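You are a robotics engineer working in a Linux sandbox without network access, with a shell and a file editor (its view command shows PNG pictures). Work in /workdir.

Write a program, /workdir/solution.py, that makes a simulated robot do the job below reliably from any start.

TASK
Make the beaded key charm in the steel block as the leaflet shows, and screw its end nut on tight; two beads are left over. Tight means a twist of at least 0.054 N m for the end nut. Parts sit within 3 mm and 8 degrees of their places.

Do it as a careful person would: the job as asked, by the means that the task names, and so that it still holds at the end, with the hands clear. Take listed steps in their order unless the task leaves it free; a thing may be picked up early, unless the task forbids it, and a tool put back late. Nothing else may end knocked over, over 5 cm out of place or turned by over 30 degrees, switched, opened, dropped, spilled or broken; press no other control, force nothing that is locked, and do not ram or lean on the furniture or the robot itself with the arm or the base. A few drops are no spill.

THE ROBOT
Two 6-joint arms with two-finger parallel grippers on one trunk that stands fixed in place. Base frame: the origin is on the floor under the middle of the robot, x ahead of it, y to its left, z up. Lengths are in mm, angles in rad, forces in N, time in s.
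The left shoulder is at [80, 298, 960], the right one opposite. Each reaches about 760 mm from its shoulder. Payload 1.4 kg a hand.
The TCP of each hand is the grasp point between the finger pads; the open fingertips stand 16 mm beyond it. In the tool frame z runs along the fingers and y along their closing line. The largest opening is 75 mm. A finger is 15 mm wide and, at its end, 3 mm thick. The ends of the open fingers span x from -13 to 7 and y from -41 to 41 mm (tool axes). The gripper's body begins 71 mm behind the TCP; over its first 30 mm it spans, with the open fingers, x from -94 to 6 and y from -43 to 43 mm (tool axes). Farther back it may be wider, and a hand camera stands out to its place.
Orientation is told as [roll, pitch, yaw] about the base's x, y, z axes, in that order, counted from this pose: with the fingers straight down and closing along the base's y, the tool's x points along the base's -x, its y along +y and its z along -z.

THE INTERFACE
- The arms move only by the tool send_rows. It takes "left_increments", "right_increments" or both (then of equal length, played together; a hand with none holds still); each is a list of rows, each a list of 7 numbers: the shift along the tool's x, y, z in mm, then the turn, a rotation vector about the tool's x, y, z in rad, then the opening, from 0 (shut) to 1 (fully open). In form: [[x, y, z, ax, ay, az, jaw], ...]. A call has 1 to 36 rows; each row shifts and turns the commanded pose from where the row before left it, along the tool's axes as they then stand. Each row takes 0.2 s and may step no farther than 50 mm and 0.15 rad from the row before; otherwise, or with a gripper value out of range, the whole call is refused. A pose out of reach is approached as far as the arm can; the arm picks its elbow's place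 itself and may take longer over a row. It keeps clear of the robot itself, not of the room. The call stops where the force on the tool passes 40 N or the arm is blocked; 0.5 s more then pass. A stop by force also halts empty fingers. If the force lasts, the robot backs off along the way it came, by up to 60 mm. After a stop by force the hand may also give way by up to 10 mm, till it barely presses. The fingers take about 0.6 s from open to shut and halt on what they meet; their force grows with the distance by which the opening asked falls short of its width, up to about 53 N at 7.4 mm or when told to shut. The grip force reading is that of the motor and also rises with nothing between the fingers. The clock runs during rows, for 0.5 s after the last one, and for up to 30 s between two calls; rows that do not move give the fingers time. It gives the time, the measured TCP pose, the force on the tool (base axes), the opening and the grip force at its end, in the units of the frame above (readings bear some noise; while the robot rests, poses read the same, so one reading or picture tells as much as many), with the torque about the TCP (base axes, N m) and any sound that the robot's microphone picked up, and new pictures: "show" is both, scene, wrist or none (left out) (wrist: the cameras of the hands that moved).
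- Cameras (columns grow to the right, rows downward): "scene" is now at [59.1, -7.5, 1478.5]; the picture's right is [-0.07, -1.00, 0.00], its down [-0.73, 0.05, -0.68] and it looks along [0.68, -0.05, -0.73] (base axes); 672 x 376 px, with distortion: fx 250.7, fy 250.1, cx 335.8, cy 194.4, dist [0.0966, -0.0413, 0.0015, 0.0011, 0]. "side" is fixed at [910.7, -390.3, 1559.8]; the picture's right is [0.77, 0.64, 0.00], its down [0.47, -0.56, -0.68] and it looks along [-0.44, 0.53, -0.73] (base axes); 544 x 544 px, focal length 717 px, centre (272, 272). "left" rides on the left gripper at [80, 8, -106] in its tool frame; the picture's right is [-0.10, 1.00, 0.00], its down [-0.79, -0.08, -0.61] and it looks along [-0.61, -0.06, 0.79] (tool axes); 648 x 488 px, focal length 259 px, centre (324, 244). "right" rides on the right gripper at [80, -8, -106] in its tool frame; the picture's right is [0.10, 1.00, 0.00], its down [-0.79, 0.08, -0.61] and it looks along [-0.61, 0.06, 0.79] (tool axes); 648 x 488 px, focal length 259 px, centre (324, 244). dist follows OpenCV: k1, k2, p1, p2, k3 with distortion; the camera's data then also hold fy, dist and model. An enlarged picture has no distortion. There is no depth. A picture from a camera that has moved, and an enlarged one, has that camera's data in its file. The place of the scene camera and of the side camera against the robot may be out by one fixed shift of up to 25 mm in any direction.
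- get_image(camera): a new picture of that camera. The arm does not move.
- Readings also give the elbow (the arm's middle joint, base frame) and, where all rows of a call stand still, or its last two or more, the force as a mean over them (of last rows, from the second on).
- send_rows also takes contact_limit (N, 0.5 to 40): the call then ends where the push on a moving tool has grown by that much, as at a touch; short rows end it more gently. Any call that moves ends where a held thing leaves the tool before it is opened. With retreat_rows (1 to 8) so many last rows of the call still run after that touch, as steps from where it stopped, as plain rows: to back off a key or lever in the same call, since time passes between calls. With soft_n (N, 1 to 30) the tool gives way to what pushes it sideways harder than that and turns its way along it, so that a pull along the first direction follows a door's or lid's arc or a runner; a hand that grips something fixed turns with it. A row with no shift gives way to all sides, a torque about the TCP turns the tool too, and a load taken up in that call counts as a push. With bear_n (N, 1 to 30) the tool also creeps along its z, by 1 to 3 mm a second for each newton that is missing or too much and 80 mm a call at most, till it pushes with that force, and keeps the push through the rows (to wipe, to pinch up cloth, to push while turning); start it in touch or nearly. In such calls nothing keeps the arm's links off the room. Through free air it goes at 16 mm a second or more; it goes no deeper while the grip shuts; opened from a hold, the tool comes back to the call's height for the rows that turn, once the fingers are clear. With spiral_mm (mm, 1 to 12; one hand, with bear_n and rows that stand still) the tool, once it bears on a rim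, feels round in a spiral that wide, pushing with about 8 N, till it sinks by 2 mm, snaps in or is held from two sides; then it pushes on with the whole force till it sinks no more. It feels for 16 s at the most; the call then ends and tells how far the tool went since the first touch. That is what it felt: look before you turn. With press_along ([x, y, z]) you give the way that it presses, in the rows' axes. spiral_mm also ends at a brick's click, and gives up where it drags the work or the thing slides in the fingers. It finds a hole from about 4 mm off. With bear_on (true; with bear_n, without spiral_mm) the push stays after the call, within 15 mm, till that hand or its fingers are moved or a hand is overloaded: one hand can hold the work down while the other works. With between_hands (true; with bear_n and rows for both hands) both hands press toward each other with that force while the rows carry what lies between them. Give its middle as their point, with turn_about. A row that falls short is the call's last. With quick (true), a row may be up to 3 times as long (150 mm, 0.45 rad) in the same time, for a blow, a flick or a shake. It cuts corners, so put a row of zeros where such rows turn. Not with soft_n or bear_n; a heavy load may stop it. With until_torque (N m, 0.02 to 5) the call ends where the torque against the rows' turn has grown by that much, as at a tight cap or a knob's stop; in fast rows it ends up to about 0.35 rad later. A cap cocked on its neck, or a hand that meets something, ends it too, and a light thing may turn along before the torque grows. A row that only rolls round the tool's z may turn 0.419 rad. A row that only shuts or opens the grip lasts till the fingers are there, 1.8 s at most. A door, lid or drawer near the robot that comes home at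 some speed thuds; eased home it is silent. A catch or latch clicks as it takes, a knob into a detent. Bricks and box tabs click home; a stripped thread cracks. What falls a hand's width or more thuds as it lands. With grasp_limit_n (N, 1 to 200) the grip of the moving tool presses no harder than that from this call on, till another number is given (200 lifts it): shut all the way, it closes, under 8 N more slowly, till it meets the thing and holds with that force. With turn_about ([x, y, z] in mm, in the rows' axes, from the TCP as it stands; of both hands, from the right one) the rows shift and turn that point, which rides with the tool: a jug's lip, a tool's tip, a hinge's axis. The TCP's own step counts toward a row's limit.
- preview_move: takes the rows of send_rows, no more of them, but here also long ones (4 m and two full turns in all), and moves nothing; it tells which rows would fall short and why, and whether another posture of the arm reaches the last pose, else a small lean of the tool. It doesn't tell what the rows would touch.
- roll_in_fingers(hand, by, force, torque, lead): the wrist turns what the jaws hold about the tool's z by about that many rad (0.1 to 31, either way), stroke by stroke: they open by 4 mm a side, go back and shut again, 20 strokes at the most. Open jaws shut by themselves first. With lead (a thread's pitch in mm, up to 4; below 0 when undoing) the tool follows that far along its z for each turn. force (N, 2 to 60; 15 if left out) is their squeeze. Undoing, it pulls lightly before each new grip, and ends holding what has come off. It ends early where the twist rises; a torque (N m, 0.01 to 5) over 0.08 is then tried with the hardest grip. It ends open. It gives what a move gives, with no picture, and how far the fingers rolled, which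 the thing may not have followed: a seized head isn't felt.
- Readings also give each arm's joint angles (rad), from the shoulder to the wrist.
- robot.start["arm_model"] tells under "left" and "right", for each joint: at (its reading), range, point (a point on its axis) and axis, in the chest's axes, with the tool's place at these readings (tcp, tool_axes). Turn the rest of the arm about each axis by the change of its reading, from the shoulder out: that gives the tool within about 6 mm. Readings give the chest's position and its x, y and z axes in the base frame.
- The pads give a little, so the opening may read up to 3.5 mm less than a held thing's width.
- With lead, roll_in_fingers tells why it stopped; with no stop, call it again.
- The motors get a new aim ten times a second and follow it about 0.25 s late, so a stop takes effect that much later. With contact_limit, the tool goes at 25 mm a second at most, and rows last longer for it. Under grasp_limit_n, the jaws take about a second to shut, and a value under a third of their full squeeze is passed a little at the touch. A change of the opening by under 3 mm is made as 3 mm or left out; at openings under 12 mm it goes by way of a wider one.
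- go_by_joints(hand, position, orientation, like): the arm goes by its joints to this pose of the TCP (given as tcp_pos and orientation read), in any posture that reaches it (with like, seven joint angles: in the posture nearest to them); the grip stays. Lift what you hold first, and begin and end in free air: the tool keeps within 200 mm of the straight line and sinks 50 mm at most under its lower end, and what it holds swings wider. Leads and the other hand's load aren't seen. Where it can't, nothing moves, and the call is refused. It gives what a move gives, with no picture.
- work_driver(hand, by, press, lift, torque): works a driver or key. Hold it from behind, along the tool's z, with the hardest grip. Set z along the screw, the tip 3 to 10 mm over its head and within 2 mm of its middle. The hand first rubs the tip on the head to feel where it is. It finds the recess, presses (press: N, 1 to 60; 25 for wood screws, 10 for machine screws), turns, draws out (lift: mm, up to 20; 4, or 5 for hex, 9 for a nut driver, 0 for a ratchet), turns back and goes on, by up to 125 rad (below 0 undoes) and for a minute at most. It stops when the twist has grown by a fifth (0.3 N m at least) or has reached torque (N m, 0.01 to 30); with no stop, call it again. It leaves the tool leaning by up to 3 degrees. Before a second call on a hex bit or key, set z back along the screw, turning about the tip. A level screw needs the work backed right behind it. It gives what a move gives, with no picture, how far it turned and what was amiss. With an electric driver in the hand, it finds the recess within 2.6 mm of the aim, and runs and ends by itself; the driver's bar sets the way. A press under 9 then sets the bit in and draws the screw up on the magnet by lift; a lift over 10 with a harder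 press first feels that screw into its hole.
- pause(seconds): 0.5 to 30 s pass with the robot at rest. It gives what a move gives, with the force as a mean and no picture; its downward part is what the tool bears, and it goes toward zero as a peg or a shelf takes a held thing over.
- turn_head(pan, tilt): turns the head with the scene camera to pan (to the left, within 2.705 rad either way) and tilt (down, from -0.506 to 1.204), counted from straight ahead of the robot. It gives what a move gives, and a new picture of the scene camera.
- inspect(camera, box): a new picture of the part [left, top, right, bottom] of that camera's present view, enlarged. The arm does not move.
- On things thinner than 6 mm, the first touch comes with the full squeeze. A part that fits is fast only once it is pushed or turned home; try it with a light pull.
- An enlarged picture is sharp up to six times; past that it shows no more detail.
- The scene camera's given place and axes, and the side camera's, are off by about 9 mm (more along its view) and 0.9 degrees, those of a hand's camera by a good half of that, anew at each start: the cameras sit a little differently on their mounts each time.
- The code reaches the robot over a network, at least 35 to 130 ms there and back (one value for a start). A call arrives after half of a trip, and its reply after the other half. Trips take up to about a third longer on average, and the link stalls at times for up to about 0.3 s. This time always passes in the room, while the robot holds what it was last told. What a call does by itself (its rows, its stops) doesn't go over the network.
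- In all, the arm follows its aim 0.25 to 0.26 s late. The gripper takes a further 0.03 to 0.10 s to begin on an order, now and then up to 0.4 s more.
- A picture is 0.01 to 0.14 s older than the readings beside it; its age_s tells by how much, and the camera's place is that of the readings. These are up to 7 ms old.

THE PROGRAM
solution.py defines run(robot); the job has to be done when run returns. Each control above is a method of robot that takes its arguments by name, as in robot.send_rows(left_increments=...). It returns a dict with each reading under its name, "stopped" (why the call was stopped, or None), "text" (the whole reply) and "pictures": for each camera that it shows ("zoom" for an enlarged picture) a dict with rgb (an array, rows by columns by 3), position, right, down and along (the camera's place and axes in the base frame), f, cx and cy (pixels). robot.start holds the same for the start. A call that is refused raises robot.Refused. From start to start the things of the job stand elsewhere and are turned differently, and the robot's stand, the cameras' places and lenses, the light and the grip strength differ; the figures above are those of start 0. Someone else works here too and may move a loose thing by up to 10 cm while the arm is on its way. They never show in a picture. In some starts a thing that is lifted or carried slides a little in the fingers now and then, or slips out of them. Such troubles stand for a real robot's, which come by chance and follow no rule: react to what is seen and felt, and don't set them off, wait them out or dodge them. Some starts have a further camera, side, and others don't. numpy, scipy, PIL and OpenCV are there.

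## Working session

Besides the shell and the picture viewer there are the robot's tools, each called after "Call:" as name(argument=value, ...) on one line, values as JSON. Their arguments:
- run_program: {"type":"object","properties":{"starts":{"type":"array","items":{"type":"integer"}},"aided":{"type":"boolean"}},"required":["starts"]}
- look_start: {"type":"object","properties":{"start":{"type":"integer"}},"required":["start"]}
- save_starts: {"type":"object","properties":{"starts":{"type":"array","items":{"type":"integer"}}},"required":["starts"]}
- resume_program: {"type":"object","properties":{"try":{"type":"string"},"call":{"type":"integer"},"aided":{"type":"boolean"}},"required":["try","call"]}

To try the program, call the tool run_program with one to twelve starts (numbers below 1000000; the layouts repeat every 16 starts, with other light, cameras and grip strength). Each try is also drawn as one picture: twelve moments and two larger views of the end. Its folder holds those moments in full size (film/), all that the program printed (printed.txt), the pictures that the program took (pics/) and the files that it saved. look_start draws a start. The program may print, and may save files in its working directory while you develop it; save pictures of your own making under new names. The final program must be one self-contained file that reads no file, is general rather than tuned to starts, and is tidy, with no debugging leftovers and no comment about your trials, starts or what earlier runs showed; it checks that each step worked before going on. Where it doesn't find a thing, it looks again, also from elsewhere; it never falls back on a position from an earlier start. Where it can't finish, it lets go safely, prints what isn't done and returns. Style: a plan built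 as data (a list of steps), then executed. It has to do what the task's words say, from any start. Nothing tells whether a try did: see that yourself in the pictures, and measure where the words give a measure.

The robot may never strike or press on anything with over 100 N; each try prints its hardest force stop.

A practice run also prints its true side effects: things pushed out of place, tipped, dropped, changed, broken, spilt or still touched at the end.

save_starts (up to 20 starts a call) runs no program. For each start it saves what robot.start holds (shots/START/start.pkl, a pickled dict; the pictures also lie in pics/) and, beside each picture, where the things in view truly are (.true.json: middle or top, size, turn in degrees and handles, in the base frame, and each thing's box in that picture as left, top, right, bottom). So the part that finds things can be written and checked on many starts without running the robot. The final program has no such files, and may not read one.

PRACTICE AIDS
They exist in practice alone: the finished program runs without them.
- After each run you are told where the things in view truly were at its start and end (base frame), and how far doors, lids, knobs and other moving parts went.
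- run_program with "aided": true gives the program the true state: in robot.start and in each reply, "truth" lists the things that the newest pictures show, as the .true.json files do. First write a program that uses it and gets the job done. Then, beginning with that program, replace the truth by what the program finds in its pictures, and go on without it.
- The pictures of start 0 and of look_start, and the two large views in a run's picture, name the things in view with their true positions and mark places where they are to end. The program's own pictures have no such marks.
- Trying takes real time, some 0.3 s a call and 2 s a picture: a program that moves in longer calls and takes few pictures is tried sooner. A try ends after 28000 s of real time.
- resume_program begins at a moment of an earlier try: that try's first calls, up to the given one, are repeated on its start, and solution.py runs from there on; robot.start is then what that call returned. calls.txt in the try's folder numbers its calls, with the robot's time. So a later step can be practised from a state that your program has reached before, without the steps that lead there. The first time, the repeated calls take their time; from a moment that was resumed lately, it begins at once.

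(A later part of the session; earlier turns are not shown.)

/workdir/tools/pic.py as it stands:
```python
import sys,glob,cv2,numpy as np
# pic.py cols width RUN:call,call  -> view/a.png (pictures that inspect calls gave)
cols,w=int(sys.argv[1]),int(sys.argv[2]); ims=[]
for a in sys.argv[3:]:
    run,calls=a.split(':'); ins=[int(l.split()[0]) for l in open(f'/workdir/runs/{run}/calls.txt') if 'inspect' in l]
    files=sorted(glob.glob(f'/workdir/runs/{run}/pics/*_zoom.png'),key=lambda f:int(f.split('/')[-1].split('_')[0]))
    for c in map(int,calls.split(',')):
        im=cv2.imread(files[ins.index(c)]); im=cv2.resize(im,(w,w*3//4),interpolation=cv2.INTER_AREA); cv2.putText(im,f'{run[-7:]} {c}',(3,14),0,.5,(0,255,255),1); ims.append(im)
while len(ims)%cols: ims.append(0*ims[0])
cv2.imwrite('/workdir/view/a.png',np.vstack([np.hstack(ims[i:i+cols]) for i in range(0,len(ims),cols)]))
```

```bash
cd /workdir && wc -l src/*.py && cat src/90*.py | sed -n 1,330p
```

```text
   214 src/10_geometry.py
   358 src/20_vision.py
   132 src/30_things.py
   206 src/40_survey.py
    94 src/50_calibration.py
   220 src/60_room.py
   333 src/70_arm.py
   304 src/80_plan.py
   531 src/90_job.py
    58 src/95_run.py
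  2450 total


# ---------------------------------------------------------------------------------- the job

TABLE_MIDDLE = np.array([540.0, 20.0, TABLE])
NEAR_TILES = [(x, y, 0) for x in (75, -100) for y in (270, 0, -270)]
FAR_TILES = [(x, y, 0) for x, side in ((75, 530), (-100, 530), (220, 300), (-235, 135), (-235, 400))
             for y in (side, -side)]
BEAD_GRIP, NUT_GRIP, BAR_GRIP = 14.0, 22.0, 45.0
TIGHT = 0.13
# How far from where it is expected a held part or its place is sought.
NEAR, FAR = 6.5, 12.0


class Job:
    def __init__(self, robot):
        self.robot, self.room, self.head = robot, Room(), Head(robot)
        self.arms = [Arm(robot, side, self.room) for side in SIDES]
        self.arms[0].other, self.arms[1].other = self.arms[::-1]
        self.first_overview, self.offered = None, False

    @property
    def holder(self):
        return next((arm for arm in self.arms if arm.held), None)

    def park(self):
        for arm in sorted(self.arms, key=lambda arm: -SIDES[arm.side] * arm.tool.p[1]):
            arm.park()

    # ------------------------------------------------------------------ finding things

    def overview(self):
        """A head picture of the table with the block and the boards in it."""
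        for pan, tilt, width in ((0.0, 1.0, 1.25), (0.15, 0.9, 1.7), (-0.15, 1.1, 1.7)):
            self.head.aim(pan, tilt)
            view = self.head.photo(TABLE_MIDDLE + [30, 0, 0], width)
            found = find_landmarks(view, TABLE_MIDDLE, self.room.block.p if self.room.landmarks else None)
            if found:
                return view, found
        raise Trouble('the block and the boards are not to be seen')

    def tiles(self, offsets):
        return [self.head.photo(self.room.block.p + offset, 0.42) for offset in offsets]

    def calibrate(self):
        """Measures the head camera and both arms against the block and the boards."""
        room, head = self.room, self.head
        self.park()
        overview, found = self.overview()
        from_head = [Sighting(None, None, head.given, [edges for *_, edges in found])]
        room.landmarks, head.error, *_ = adjust(from_head, [landmark[:2] for landmark in found], {})
        from_head += [Sighting(None, None, head.given, fit_landmarks(view, room.landmarks, (5, 3, 2))[0])
                      for view in self.tiles(NEAR_TILES)]
        room.landmarks, head.error, *_ = adjust(from_head, room.landmarks, {})
        overview.pose = head.given.nudged(head.error)
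        room.leaflet = find_leaflet(overview, room.block)

        shots = []
        for arm in self.arms:
            for q in stations(arm):
                arm.travel(arm.calibration.tool(q), FULL_OPENING)
                shots.append((arm.side, arm.q, self.robot.get_image(camera=arm.side)['pictures'][arm.side]))
            arm.park()
        fitted = {arm.side: Calibration(arm.side, find_eye([p for side, _, p in shots if side == arm.side],
                                                           arm.calibration.eye)) for arm in self.arms}
        for matcher in (register, lambda view, landmarks: fit_landmarks(view, landmarks, (4, 2.5, 1.5))):
            from_hands = [Sighting(side, q, None, matcher(beyond_fingers(p, fitted[side].camera(q)), room.landmarks)[0])
                          for side, q, p in shots]
            room.landmarks, head.error, fitted, agreement = adjust(from_hands + from_head, room.landmarks, fitted)
        for arm in self.arms:
            own = [(q, p, share) for (side, q, p), share in zip(shots, agreement) if side == arm.side]
            if sum(share > 0.5 for *_, share in own) < len(own) - 1:
                raise Trouble(f'the pictures of the {arm.side} hand do not agree')
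            arm.calibration = fitted[arm.side]
            arm.grey = room.grey([beyond_fingers(p, arm.calibration.camera(q)) for q, p, _ in own])
        overview.pose = head.given.nudged(head.error)
        self.first_overview = overview

    def survey(self, thorough=False):
        """Finds all parts that are not yet in place. A thorough survey also looks farther out, and with both hands."""
        room = self.room
        self.park()
        overview, found = self.overview()
        room.update_landmarks([landmark[:2] for landmark in found])
        room.leaflet = find_leaflet(overview, room.block)
        grey = room.grey([overview])
        looks = [(view, grey) for view in self.tiles(NEAR_TILES + FAR_TILES * thorough)]
        for arm in self.arms * thorough:
            point = room.block.p + [30, 50 * SIDES[arm.side], 0]
            arm.travel(viewpoint(arm, point, hand(-SIDES[arm.side] * rad(60), rad(35))[:, 2], 0, 55, arm.q, (310, 350)))
            looks.append((arm.photo(around(point, 100)), arm.grey))
            arm.park()
        kinds = CHARM[len(room.stack) + bool(self.holder):] + LEFT_OVER
        room.parts = self.find_bar(overview, [view for view, _ in looks]) if BAR in kinds else []
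        kinds = [kind for kind in kinds if kind is not BAR]
        spots = [spot for view, its_grey in looks
                 for spot in find_spots(view.without(room.backdrop(), 2), its_grey, room, kinds)]
        found, room.strays = identify(spots, kinds, room, 0.3 if thorough else 0.42)
        room.parts += [Part(spot.kind, spot.pose) for spot in found]

    def find_bar(self, overview, tiles):
        """The bar, standing or else lying, as a list of one part or of none."""
        room = self.room
        pose = find_standing_bar(tiles, [board for _, board in room.landmarks[1:]])
        if pose is not None:
            room.stand = pose
            return [Part(BAR, pose)]
        pose = find_fallen_bar(overview, self.first_overview, room.block.p)
        if pose is None:
            return []
        view = self.head.photo(pose.at(BAR.middle), 0.3)
        yaws, spins = np.degrees(heading(pose.z)) + np.arange(-2, 3), (0, 45, 90, 135)
        guesses = [Pose(pose.at(BAR.middle), lying(*grid(yaws + end, spins))) @ Pose(-BAR.middle) for end in (0, 180)]
        seen = max((observe([view], BAR.shape, some, 15, 0.03, 1) for some in guesses), key=lambda seen: seen.score)
        pose = seen.poses[0]
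        collar, tip = room.on_ground(view, view.project(pose.place(np.outer([0, ROD], UP))), np.array([8, 2]))
        return [Part(BAR, Pose(collar, swing(pose.z, unit(tip - collar)) @ pose.R))] * bool(seen.quality[0] > 0.2)

    def locate(self, kind):
        """The parts of a kind that lie about. None may be missing once one has been offered to the rod."""
        needed = CHARM[len(self.room.stack):].count(kind) if self.offered else 1
        for last in (False, True):
            parts = [part for part in self.room.parts if part.kind is kind]
            if len(parts) >= needed:
                return parts
            if not last:
                self.survey(thorough=True)
        self.room.doubts.clear()
        raise Trouble(f'the {kind.name} is not to be found')

    def examine(self, arm, part, views):
        """Takes a close look at a part, to go with the views so far, and corrects its pose. Gives how it is seen."""
        kind, pose, reach = part.kind, part.pose, 7 if views or part.studied else 14
        shape, turns = kind.shape, pose.R[None] if part.studied else kind.turns
        if part.standing:
            shape, turns = STANDING_BAR, swing(pose.z, directions(2, 6)) @ pose.R
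        elif kind is BAR:
            spins = about(2, rad([0, 45, 90, 135]))
            turns = (pose.R @ swing(UP, directions(2.5, 10))[:, None] @ spins).reshape(-1, 3, 3)
        points = pose.place(kind.points)
        views = views + [arm.photo(np.concatenate([points + shift for shift in around(0, reach + 4)]))]
        seen = observe(views, shape, Pose(pose.p, turns), reach, 0.04 if kind is BAR else 0.12)
        if seen.quality.mean() < 0.24 or seen.quality.min() < 0.12 or not arm.sees_colour(kind, seen):
            self.room.doubts.append((kind, pose.p, 1.0))
            raise Trouble(f'the {kind.name} is not where it was seen')
        part.pose = self.room.grounded(kind, seen, 4)
        return seen

    def look_at(self, part, angle, views):
        """Examines a part with the nearer hand, from a side so many degrees round it."""
        arm = min(self.arms, key=lambda arm: norm(part.middle - arm_base(arm.side)))
        sight = hand(heading(part.middle - arm_base(arm.side)) + rad(angle), rad(48))[:, 2]
        arm.travel(viewpoint(arm, part.middle, sight, 0, 42, arm.q))
        return self.examine(arm, part, views)

    def study(self, part):
        """Looks for the hole of a rounded part, from up to three sides; it is not where it would have been seen."""
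        kind, views, turns = part.kind, [], part.kind.turns
        part.studied = False
        for angle in (0, 100, -100):
            seen = self.look_at(part, angle, views)
            views, axes = seen.views, find_hole(kind, seen.views[-1], seen.poses.p[-1])
            if axes is not None:
                turns = axes[None]
                break
            facing = dot(turns[..., 2], seen.sights[-1])
            turns = turns[(facing if kind.one_way else np.abs(facing)) < 0.55]
        if not len(turns):
            raise Trouble(f'the {kind.name} shows no hole')
        part.pose = self.room.grounded(kind, observe(views, kind.shape, Pose(part.pose.p, turns), 7), 4)
        part.studied = True

    # ------------------------------------------------------------------ taking parts

    def shove(self, part):
        """Pushes a part into the open with shut fingers."""
        arm, tool, push = best_shove(self.arms, part)
        arm.open(2)
        arm.travel(tool.moved(35 * UP))
        arm.settle(tool.moved(20 * UP), 1.8)
        if arm.creep(tool, -UP, 6) < 3:
            arm.move(tool.moved(push), pace=0.1)
        arm.shift(40 * UP)

    def choose_grip(self, arms, parts, like=None):
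        """The best grip for these arms. A part that neither hand can close on is pushed away, to be found afresh."""
        grip = best_grip(arms, parts, like)
        if grip is None:
            self.room.doubts.append((parts[0].kind, parts[0].pose.p, 0.15))
            if best_grip(self.arms, parts) is None:
                self.shove(parts[0])
            raise Trouble(f'the {parts[0].kind.name} could not be taken as it lay')
        return grip

    def pick_up(self, kind):
        parts = self.locate(kind)
        if kind.rounded:
            self.study(parts[0])
        elif best_grip(self.arms, parts) is None:
            self.look_at(parts[0], 0, [])
        grip = self.choose_grip(self.arms, parts)
        arm, part, hover = grip.arm, grip.part, grip.before(65)
        arm.jaw = grip.opening
        sight = unit(part.middle - (hover @ arm.calibration.eye).p)
        arm.travel(viewpoint(arm, part.middle, sight, 32, 50, arm.calibration.joints(hover)))
        seen = self.examine(arm, part, [])
        grip = self.choose_grip([arm], [part], grip)
        for _ in range(3):
            arm.travel(grip.before(65), grip.opening)
            seen = self.examine(arm, part, seen.views[-1:])
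            grip = self.choose_grip([arm], [part], grip)
            if norm(turn_of(grip.tool.R @ arm.tool.R.T)) < 0.5:
                break
        arm.travel(grip.before(26), grip.opening)
        arm.settle(grip.before(16), 1.8)
        arrived = arm.creep(grip.tool, grip.way, 6) < 3
        if arrived:
            arm.ease(grip.way)
            arm.close(BAR_GRIP if kind is BAR else BEAD_GRIP)
        if not arrived or not arm.grips(kind) or not 4 < grip.opening - arm.opening < 21:
            arm.open(grip.opening)
            arm.move(grip.before(45))
            self.room.doubts.append((kind, part.pose.p, 0.15))
            raise Trouble(f'the fingers missed the {kind.name}')
        self.room.parts.remove(part)
        self.offered = False
        hold = arm.tool.inverse() @ part.pose
        arm.held = Part(kind, hold.moved(-arm.tool.local(part.middle) * EYE[1]), taken_at=arm.tool)
        arm.move(grip.before(20), grip.before(45))
        if kind.slack:
            arm.shift(kind.slack * UP)

    def put_down(self, arm, tool):
        part = arm.held
        arm.travel(tool.moved(22 * UP))
        arm.creep(tool, -UP, 7)
        pose = self.room.resting(part.kind, arm.load)
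        arm.open(arm.opening + 13)
        self.room.parts.append(Part(part.kind, pose))
        arm.move(tool.moved(50 * UP))

    def take(self, kind):
        """Gets a part into a hand so that it can be put in its place; it may have to be laid down and taken anew."""
        prospect.cache_clear()
        for _ in range(4):
            if not self.holder:
                self.pick_up(kind)
            arm = self.holder
            direct = deliveries(arm, kind, arm.held.pose[None])[1].min() + 100 * (arm.held.mishaps > 1)
            if direct < RELAY_COST + 1:
                return arm
            (onward,), (tool,) = set_down(arm, kind, arm.held.pose[None])
            if direct < RELAY_COST + onward + 1:
                return arm
            if tool is None:
                break
            self.put_down(arm, tool)
        raise Trouble(f'the {kind.name} cannot be brought upright')

    # ------------------------------------------------------------------ putting parts in place

    def find_slide(self, arm):
        """Sees how far the held bar has slid in the fingers, and takes note of that."""
        load = arm.load
        slide, spin = grid(np.arange(-21, BAR.slack + 2, 3), rad(np.arange(0, 180, 22.5)))
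        guesses = load @ Pose(-slide[:, None] * UP, about(2, spin))
        view = arm.photo(np.concatenate([around(guesses.p[end], 25) for end in (0, -1)]))
        seen = observe([view], BAR_FOOT, guesses, 4, 0.08, 3)
        if seen.quality[0] < 0.3:
            raise Trouble('the bar is not made out in the fingers')
        slide = dot(load.p - seen.poses.p[0], load.z)
        arm.held.pose = arm.held.pose @ Pose(-slide * UP)
        return slide

    def find_held(self, arm, views, reach):
        """Corrects how the part lies in the fingers. Gives how both hands' views show it, and by how much elsewhere."""
        kind, load = arm.held.kind, arm.load.moved(-arm.held.middle[1] * arm.tool.R[:, 1])
        tilts = {BAR: np.arange(-20, 21, 5), NUT: np.arange(-30, 31, 10)}.get(kind, np.arange(-60, 61, 15))
        spins = np.arange(-84, 90, 7) if kind is BAR else np.arange(0, 60, 15) if kind.faceted else [0]
        tilt, spin = grid(rad(tilts), rad(spins))
        tilted = load.turned(turn(tilt[:, None] * arm.tool.R[:, 1]), arm.tool.at(HOLD))
        guesses = tilted @ Pose(np.zeros(3), about(2, spin))
        if kind is BAR:
            seen = observe(views, BAR_FOOT, guesses, reach, 0.08, 3)
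        else:
            seen = observe(views, kind.shape, guesses, [(1.5, 7), (reach, reach)], 0.08, 3, pull=0.15)
        if seen.quality.mean() < 0.25 or seen.quality.min() < 0.1:
            raise Trouble(f'the {kind.name} is not made out from both hands')
        centre, axes = fuse(seen.poses.p, seen.sights, [3, 6], [0.2, 2]), seen.poses.R[0]
        if kind.rounded:
            change = swing(load.z, axes[:, 2])
            axes = turn(turn_of(change) * np.clip(norm(turn_of(change)) / rad(24), 0, 1)) @ load.R
        arm.held.pose = arm.tool.inverse() @ Pose(centre, axes)
        return seen, seen.poses.p - centre

    def find_target(self, view, target, offset, reach, hidden):
        """Where a view that shows things shifted by offset has the slot or the rod's tip, which a part may hide."""
        room = self.room
        ribbed = room.stack and not hidden and ROD - room.filled > 25
        shape = room.rod_top() if room.stack else OPEN_SLOT
        axes = swing(UP, unit(target - room.seat.p)) if hidden else room.seat.R
        for tip in find_thread(view, target + offset, reach) if ribbed else [target + offset]:
            seen = observe([view], shape, Pose(tip[None], axes), 1 if ribbed else reach, 0.025, 1)
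            right = unit(np.cross(seen.sights[0], UP))
            if seen.quality[0] > 0.2:
                return tip + right * dot(seen.poses.p[0] - tip, right) if ribbed else seen.poses.p[0]
        raise Trouble(f'the {"rod" if room.stack else "slot"} is not made out from both hands')

    def compare(self, arm, target, reach, hidden=False):
        """Measures the held part against the slot or the rod's tip, from both hands; gives where that target is."""
        arm.rest()
        points = np.concatenate([around(arm.load.p, 14 + reach), around(target, 10 + reach),
                                 around(target - 30 * UP, 14)])
        views = [arm.photo(points), arm.other.photo(points)]
        seen, offsets = self.find_held(arm, views, max(reach, 6))
        views = [view.without([pose.place(arm.held.kind.points)], 0.5) for view, pose in zip(views, seen.poses)]
        found = np.array([self.find_target(view, target, offset, reach, hidden)
                          for view, offset in zip(views, offsets)])
        place, heights = triangulate(found - offsets, unit(found - [view.pose.p for view in views]))
        if np.ptp(heights) > reach / 2 and not hidden:
            raise Trouble(f'the hands do not agree on the place for the {arm.held.kind.name}')
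        return np.r_[place, heights.mean()]

    def bring(self, arm):
        """Takes the held part to over its place, and the other hand to where its camera sees both. Gives that place."""
        kind, observer = arm.held.kind, arm.other
        tools, costs = deliveries(arm, kind, arm.held.pose[None])
        over = tools[0, costs[0].argmin()]
        if (over @ arm.held.pose).z[2] < 0:
            arm.held.pose = arm.held.pose @ FLIP
```

```bash
cd /workdir && python tools/pic.py 4 320 052_start651:198,201,221,224,244,247,267,270,322,325,440,443
```

```text
(no output)
```

View /workdir/view/a.png

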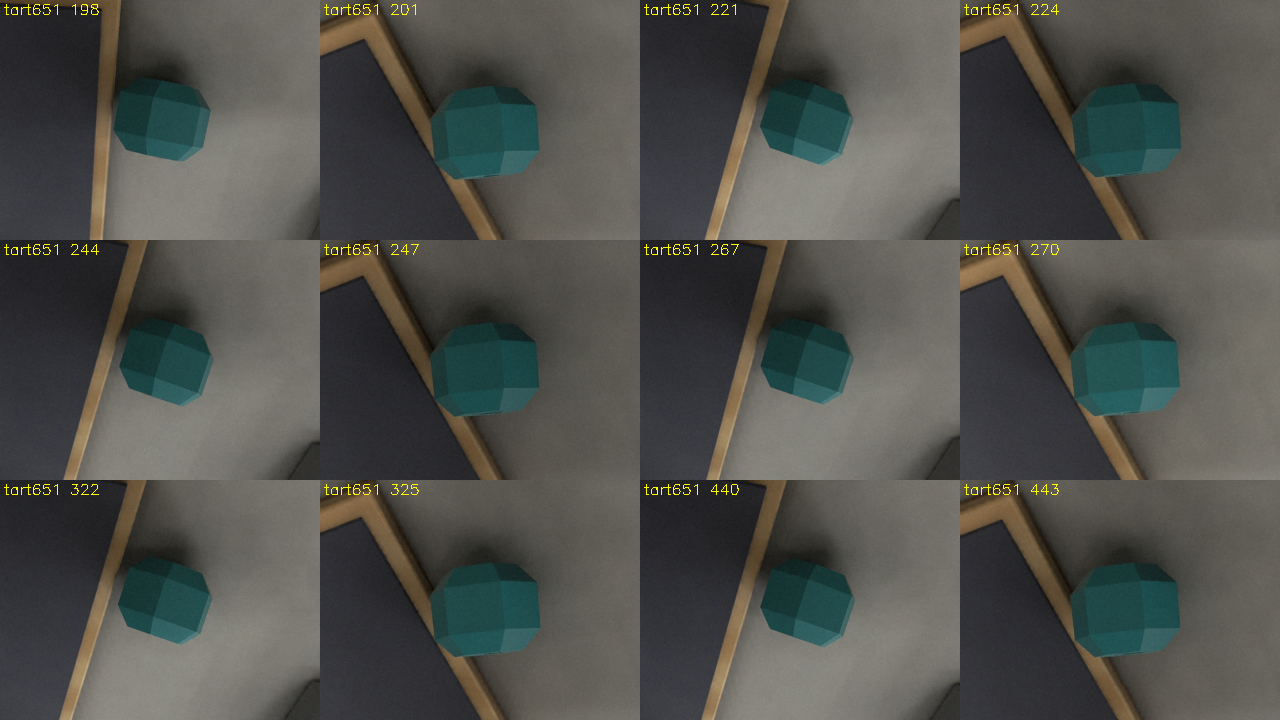

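```bash
cd /workdir && cat src/80*.py
```

```text
# ---------------------------------------------------------------------------------- choosing grips and poses

# Where between the fingers the middle of a part lies best (tool axes), and by how much the tool may stay higher.
HOLD = np.array([0, 0, 10.0])
RAISES = np.array([0, 1.5, 3, 4.5, 5.5, 6.5])
FLIP = Pose(np.zeros(3), about(0, np.pi))
HOVER = 17.0
RELAY_COST = 3.5
# How far a part is pushed when it has to be, and the least x to which it may be pushed.
SHOVE, NEAREST = 40.0, 320.0
FIRST_TURN = rad(45)


def reach_cost(arm, tool):
    """What speaks against a pose of the tool: joints near their limits, a low camera, and trouble in such a pose."""
    room = joint_room(arm.calibration.joints(tool))
    again = sum(np.exp(-(norm(tool.p - failed.p) / 90) ** 2 - ((tool.R - failed.R) ** 2).sum((-1, -2)) / 0.3)
                for failed in arm.failures)
    cost = excess(-room, -0.3, 0.17) + excess(-camera_height(tool), -38, 10) + np.minimum(again, 1)
    return np.where(room > 0.07, cost, np.inf)


def camera_height(tool):
    return tool.at(HAND[-1, :3])[..., 2] - TABLE


def excess(value, free, scale):
    return (np.maximum(value - free, 0) / scale) ** 2


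def lean_of(tool):
    return np.degrees(np.arctan2(-tool.R[..., 2, 0], -tool.R[..., 2, 2]))


def low_end(kind):
    """How far under its origin a part ends."""
    return -kind.points[:, 2].min()


def hold_cost(point):
    """What speaks against holding a thing by this point, which is in the tool's axes: being near the pad's edge."""
    x, z = point[..., 0], point[..., 2]
    margin = np.minimum(np.minimum(17 - z, 7.3 - x), 0.75 * (x + 7.5) + 0.66 * (17 - z))
    return np.where(margin > 1.5, excess(-margin, -7, 4.2), np.inf)


def closing_lines(part):
    """The ways to close on a part: tool axes, the point between the fingers, the width there and a cost."""
    kind, pose = part.kind, part.pose
    level = swing(UP, unit(pose.z + [1e-6, 0, 0])) @ about(2, heading(pose.z))
    across = level @ hand(*grid(rad(np.arange(0, 360, 10)), rad(np.arange(-180, 180, 7.5))))
    if kind is BAR:
        return [(across, pose.at(z * UP), kind.width, cost) for z, cost in ((48, 0), (70, 1), (25, 2), (95, 2))]
    flip, spin = grid(rad([90, -90]), rad(np.arange(0, 360, 15)))
    return [(across, pose.p, 2 * norm(kind.points[:, :2]).max(), 0),
            (level @ about(2, spin) @ about(0, flip), pose.p, kind.height, 1)]


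def hand_clearance(tools, opening, prisms):
    balls = hand_balls(round(opening))
    return (gaps(tools.place(balls[:, :3]), prisms) - balls[:, 3]).min(-1)


def grips(arm, part, direct_only=False):
    """The ways in which an arm can take a part.

    Gives the tool's poses, the openings, the costs, and the costs with the part taken straight to its place.
    """
    ground, obstacles = arm.room.ground(2.5) + [box(arm.room.block, *BLOCK_SIZE)], arm.room.obstacles(part)
    wider_ground = arm.room.ground(8)
    found = []
    for axes, centre, width, cost in closing_lines(part):
        axes = axes[(axes[:, 2, 2] < -0.35) & (np.abs(axes[:, 2, 1]) < 0.45)]
        tools = Pose(centre - rotate(axes, HOLD), axes)
        tools = tools[np.isfinite(reach_cost(arm, tools))]
        axes = tools.R[np.isfinite(delivery_cost(arm, part, tools))] if direct_only else tools.R
        tools = Pose(centre - rotate(axes[:, None], HOLD) + RAISES[:, None] * UP, axes[:, None])
        cost = (cost + hold_cost(tools.inverse().at(centre)) + (axes[:, None, 2, 1] / 0.2) ** 2
                + reach_cost(arm, tools) + reach_cost(arm, tools.moved(60 * UP)))
        cost[hand_clearance(tools, width, ground) < 0.5] = np.inf
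        best = np.arange(len(axes)), cost.argmin(1)
        tools, cost = tools[best][np.isfinite(cost[best])], cost[best][np.isfinite(cost[best])]
        cost += 0.8 * (hand_clearance(tools, width + 6, wider_ground) < 0)
        for gap, narrow in ((6.5, 0), (3.5, 1.2)):
            room = np.minimum(*(hand_clearance(tools, opening, obstacles) for opening in (width, width + 2 * gap)))
            fits = (room > 0.5) & (hand_clearance(tools, width + 2 * gap, ground) > 0.2)
            found.append((tools.p[fits], tools.R[fits], np.full(fits.sum(), width + 2 * gap),
                          (cost + narrow + excess(-room, -6, 4))[fits]))
    places, axes, openings, costs = map(np.concatenate, zip(*found))
    return Pose(places, axes), openings, costs, costs + delivery_cost(arm, part, Pose(places, axes))


def deliveries(arm, kind, holds):
    """For parts that lie so in the tool: the tool's poses over the place where they go, and their costs."""
    spins = about(2, rad([0, 180] if kind is BAR else np.arange(0, 360, 10)))
    places = arm.room.seat @ Pose((HOVER + kind.slack + low_end(kind) + ROD * (kind is not BAR)) * UP, spins)
    if not kind.one_way:
        places = Pose(places.p[0], np.concatenate([places.R, places.R @ FLIP.R]))
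    tools = places[None] @ holds.inverse()[:, None]
    cost = np.full(tools.p.shape[:-1], np.inf)
    likely = (np.abs(tools.R[..., 2, 1]) < 0.3) & (lean_of(tools) > -35) & (lean_of(tools) < 105)
    over, under = tools[likely], tools[likely].moved(-(36 + kind.slack) * UP)
    cost[likely] = (reach_cost(arm, over) + reach_cost(arm, under) + excess(np.abs(lean_of(over) - 40), 10, 20)
                    + 0.8 * ((heading(-over.R[..., 0] + over.z) / rad(40) + 1.6 * SIDES[arm.side]) ** 2)
                    + np.where(camera_height(under) < 40, np.inf, 0))
    if kind is NUT:
        cost[likely] += reach_cost(arm, under.turned(about(2, -FIRST_TURN), arm.room.seat.p))
    return tools, cost


def delivery_cost(arm, part, tools):
    return deliveries(arm, part.kind, tools.inverse() @ part.pose)[1].min(1, initial=np.inf)


def free_spots(arm):
    """A few places on bare, even ground where the arm can put a part down."""
    room = arm.room
    x, y = grid(np.arange(-135, 61, 15), np.arange(-330, 331, 15))
    points = room.block.p + np.stack([x, y, 0 * x], 1)
    distance = norm((points - arm_base(arm.side))[:, :2])
    even = np.abs(gaps(points * [1, 1, 0], room.ground()[1:])) > 26
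    space = np.minimum(gaps(points, room.obstacles()), 75)
    merit, spots = np.where(even & (space > 35), space - 0.4 * np.abs(distance - 350), -np.inf), []
    while len(spots) < 4 and np.isfinite(merit.max()):
        spots.append(points[merit.argmax()])
        merit[norm(points - spots[-1]) < 65] = -np.inf
    return [np.r_[spot[:2], room.level(spot)] for spot in spots]


def laid(room, kind, spot, axes):
    """The pose of a part with these axes whose middle lies on a spot."""
    return room.resting(kind, Pose(spot, axes) @ Pose(-kind.middle))


@lru_cache(maxsize=2000)
def prospect(arm, kind, spot, yaw, spin, tilt):
    """What it will cost to take a part to its place from a spot where it lies turned like this."""
    part = Part(kind, laid(arm.room, kind, spot, lying(yaw, spin, tilt)))
    return grips(arm, part, direct_only=True)[3].min(initial=12.0)


def set_down(arm, kind, holds):
    """The best way to put a part down that lies in the tool in one of these ways, to take it afresh.

    Gives the cost for each of the holds, and the tool's pose.
    """
    room, obstacles = arm.room, arm.room.obstacles()
    best, chosen = np.full(len(holds), np.inf), [None] * len(holds)
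    turned = hand(*grid(rad(np.arange(0, 360, 15)), rad(np.arange(-30, 46, 15)))) @ holds.R[:, None]
    tilt = degrees_between(turned[..., 2], UP)
    rest = np.round(tilt / 90) * 90
    which, how = np.nonzero((np.abs(tilt - rest) < 17) & ((rest == 90) | (kind is not BAR)))
    tilt, rest, turned = tilt[which, how], rest[which, how], turned[which, how]
    yaw = np.round(np.degrees(heading(turned[..., 2])) / 15) * 15 % (360 if kind.one_way else 180) * (rest == 90)
    spin = np.round(np.degrees(np.arctan2(turned[:, 2, 1], -turned[:, 2, 0])) / 15) * 15 % 180 * (kind is BAR)
    balls = hand_balls(round(kind.width + 12))
    for spot in free_spots(arm):
        poses = laid(room, kind, spot, turned)
        tools = poses.moved(UP) @ holds[which].inverse()
        drop = np.maximum(spot[2] + 1 - (tools.place(balls[:, :3])[..., 2] - balls[:, 3]).min(-1), 0)
        tools = tools.moved(drop[:, None] * UP)
        cost = (reach_cost(arm, tools) + reach_cost(arm, tools.moved(50 * UP))
                + (drop / 3) ** 2 + ((tilt - rest) / 17) ** 2)
        cost[gaps(poses.place(kind.balls[:, :3]), obstacles).min(-1) < 18] = np.inf
        for k in np.argsort(cost)[:(cost < 8).sum()]:
            if cost[k] < best[which[k]]:
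                cost[k] += prospect(arm, kind, tuple(spot), yaw[k], spin[k], rest[k] if kind.one_way else rest[k] % 180)
            if (cost[k] < best[which[k]]
                    and arm.clearance(arm.calibration.joints(tools[k]), obstacles, kind.width + 12) > 6):
                best[which[k]], chosen[which[k]] = cost[k], tools[k]
    return best, chosen


@dataclass
class Grip:
    arm: Arm
    part: Part
    tool: Pose
    opening: float
    cost: float

    @property
    def way(self):
        """The direction of approach: as nearly downward as the fingers can slide past the part."""
        closing = self.tool.R[:, 1]
        return unit(closing * closing[2] - UP)

    def before(self, distance):
        return self.tool.moved(-distance * self.way)


def best_grip(arms, parts, like=None):
    """The best grip on one of these parts, with a preference for one like an earlier choice; None if there is none."""
    options = []
    found = [(arm, part, *grips(arm, part)) for arm in arms for part in parts]
    best_direct = min(direct.min(initial=np.inf) for *_, direct in found)
    for arm, part, tools, openings, costs, totals in found:
        if best_direct > RELAY_COST + 1 and len(tools):
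            some = np.argsort(costs + 0.3 * np.cos(np.arange(len(costs))))[:120]
            onward = set_down(arm, part.kind, tools[some].inverse() @ part.pose)[0]
            totals[some] = np.minimum(totals[some], costs[some] + RELAY_COST + onward)
        if like is not None and len(tools):
            totals = totals + np.minimum(2 * norm(turn_of(tools.R @ like.tool.R.T)), 1)
        totals = totals + norm(part.pose.p - arm_base(arm.side)) / 300
        options += [Grip(arm, part, tools[k], openings[k], totals[k]) for k in np.argsort(totals)[:1]]
    return min((grip for grip in options if np.isfinite(grip.cost)), key=lambda grip: grip.cost, default=None)


def best_shove(arms, part):
    """How to push a part into the open with shut fingers: the arm, the tool's pose beside the part, and the push."""
    room, balls, options = arms[0].room, part.balls(), []
    others, ground = room.obstacles(part), room.ground()
    axes = hand(*grid(rad(np.arange(-150, 151, 15)), rad(np.arange(0, 61, 15)), rad([-25, 0, 25])))
    level = room.level(part.middle)
    radius = 3 if part.kind is BAR else part.prisms()[0][5]
    for way in about(2, rad(np.arange(0, 360, 22.5)))[..., 0]:
        track = balls[:, :3] + np.linspace(0, SHOVE, 9)[:, None, None] * way
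        space = (gaps(track, others) - balls[:, 3]).min(1)
        uphill = room.level(track[:, len(balls) // 2] + radius * way).max() > level
        if space.min() < min(space[0], 0) - 2 or uphill or way[0] < 0 and track[..., 0].min() < NEAREST:
            continue
        tip = np.r_[(part.middle - (radius + 12) * way)[:2], max(level + 5, part.middle[2] - 2)]
        tools, push = Pose(tip - 16 * axes[..., 2], axes), (12 + SHOVE) * way
        clear = np.min([hand_clearance(tools.moved(share * push), 2, others + ground + part.prisms() * (share == 0))
                        for share in (0, 0.25, 0.5, 0.75, 1)], 0)
        for arm in arms:
            cost = (reach_cost(arm, tools.moved(50 * UP)) + reach_cost(arm, tools.moved(push))
                    + way[0] - min(space[-1], 30) / 10 + np.where(clear > 1, 0, np.inf)
                    + abs(dot(way, part.pose.z)) * 3 * (part.kind is BAR))
            options.append((cost.min(), arm, tools[cost.argmin()], push))
    cost, *shove = min(options, key=lambda option: option[0], default=[np.inf])
    if not np.isfinite(cost):
        raise Trouble(f'no hand can get at the {part.kind.name}')
    return shove


def viewpoint(arm, point, beside, angle, slope, near, distances=(200, 240, 290, 350)):
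    """A pose from which the arm's camera has a free view of a point.

    It looks down by about slope degrees, and about angle degrees off the line of sight beside; near are joint angles.
    """
    yaw, lean, distance = grid(rad(np.arange(-150, 151, 10)), rad(np.arange(-15, 76, 7.5)), distances)
    axes = hand(yaw, lean)
    sight = rotate(axes, about(1, rad(-21))[:, 2])
    tools = Pose(point - distance[:, None] * sight - rotate(axes, arm.calibration.eye.p), axes)
    q = arm.calibration.joints(tools)
    cost = (reach_cost(arm, tools) + ((degrees_between(sight, beside) - angle) / 11) ** 2 + ((distance - 200) / 90) ** 2
            + ((90 - degrees_between(sight, -UP) - slope) / 15) ** 2 + np.nan_to_num(np.abs(q - near).max(1)))
    prisms = arm.room.ground() + arm.room.obstacles()
    order = np.argsort(cost)[:min(np.isfinite(cost).sum(), 400)]
    for k in order:
        line = point - np.arange(45, distance[k], 12)[:, None] * sight[k]
        theirs, radii = arm.other.balls(arm.other.q, arm.other.opening)
        if (arm.clearance(q[k], prisms, arm.jaw) > 22 and gaps(line, prisms).min() > 11
                and (not arm.other.held or arm.distance_to_other(q[k], arm.jaw) > 35
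                     and (cdist(line, theirs) - radii).min() > 13)):
            return tools[k]
    raise Trouble(f'the {arm.side} hand finds no free view')


def stations(arm, count=6):
    """Joint angles of very different poses, high over the table, from which the camera shows the block and a board."""
    sign, block = SIDES[arm.side], arm.room.block.p
    board = max((pose.p for _, pose in arm.room.landmarks[1:]), key=lambda p: sign * p[1])
    x, y, z, yaw, lean, roll = grid(np.arange(240, 481, 40), sign * np.arange(-40, 321, 60), (945, 1010),
                                    rad(np.arange(-120, 121, 20)), rad(np.arange(0, 61, 15)), rad([-15, 0, 15]))
    tools = Pose(np.stack([x, y, z], 1), hand(yaw, lean, roll))
    q, cameras = arm.calibration.joints(tools), tools @ arm.calibration.eye
    usable = (joint_room(q) > 0.15) & (x < block[0] + 20)
    for point, margin in ((block, 0.17), (board, 0.13)):
        local = cameras.inverse().at(point)
        u, v = (local[:, :2] / local[:, 2:]).T
        usable &= (local[:, 2] > 0) & (np.abs(u) < 1) & (np.abs(v + 0.55) < 0.39 - margin) & (norm(local) < 430)
        usable &= unit(point - cameras.p)[:, 2] < -0.5
    usable[usable] = arm.clearance(q[usable], arm.room.obstacles(), FULL_OPENING) > 25
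    q, weight = q[usable], np.array([1.5, 1.5, 1.5, 1, 1, 0.6])
    if len(q) < count:
        raise Trouble(f'the {arm.side} hand cannot be brought to see the block')
    chosen, tour = [q[norm((q - q.mean(0)) * weight).argmax()]], [arm.q]
    while len(chosen) < count:
        chosen.append(q[cdist(q * weight, np.array(chosen) * weight).min(1).argmax()])
    while chosen:
        tour.append(chosen.pop(np.abs(np.array(chosen) - tour[-1]).max(1).argmin()))
    return tour[1:]


def stroke(arm, nut):
    """The tool's pose at the start of the longest clockwise stroke that the arm can make on the nut, and its angle."""
    step, prisms, options = rad(5), arm.room.ground() + arm.room.obstacles(), []
    for lean in (42, 35, 50, 25):
        axes = hand(np.arange(np.pi, -np.pi, -step), rad(lean))
        tools = Pose(nut - rotate(axes, [0, 0, 10.5]), axes)
        q = arm.calibration.joints(tools)
        usable = (joint_room(q) > 0.17) & (joint_room(arm.calibration.joints(tools.moved(-40 * tools.z))) > 0.05)
        usable[usable] = arm.clearance(q[usable], prisms, 40) > 9
        ends = np.flatnonzero(np.diff(np.r_[0, usable, 0])).reshape(-1, 2)
        for first, last in ends:
            spare = max(last - first - 25, 0)
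            options.append((tools[first + spare // 2], (last - first - 1 - spare) * step, abs(lean - 42) / 60))
    if not options:
        return None, 0.0
    return max(options, key=lambda option: option[1] - option[2])[:2]
```

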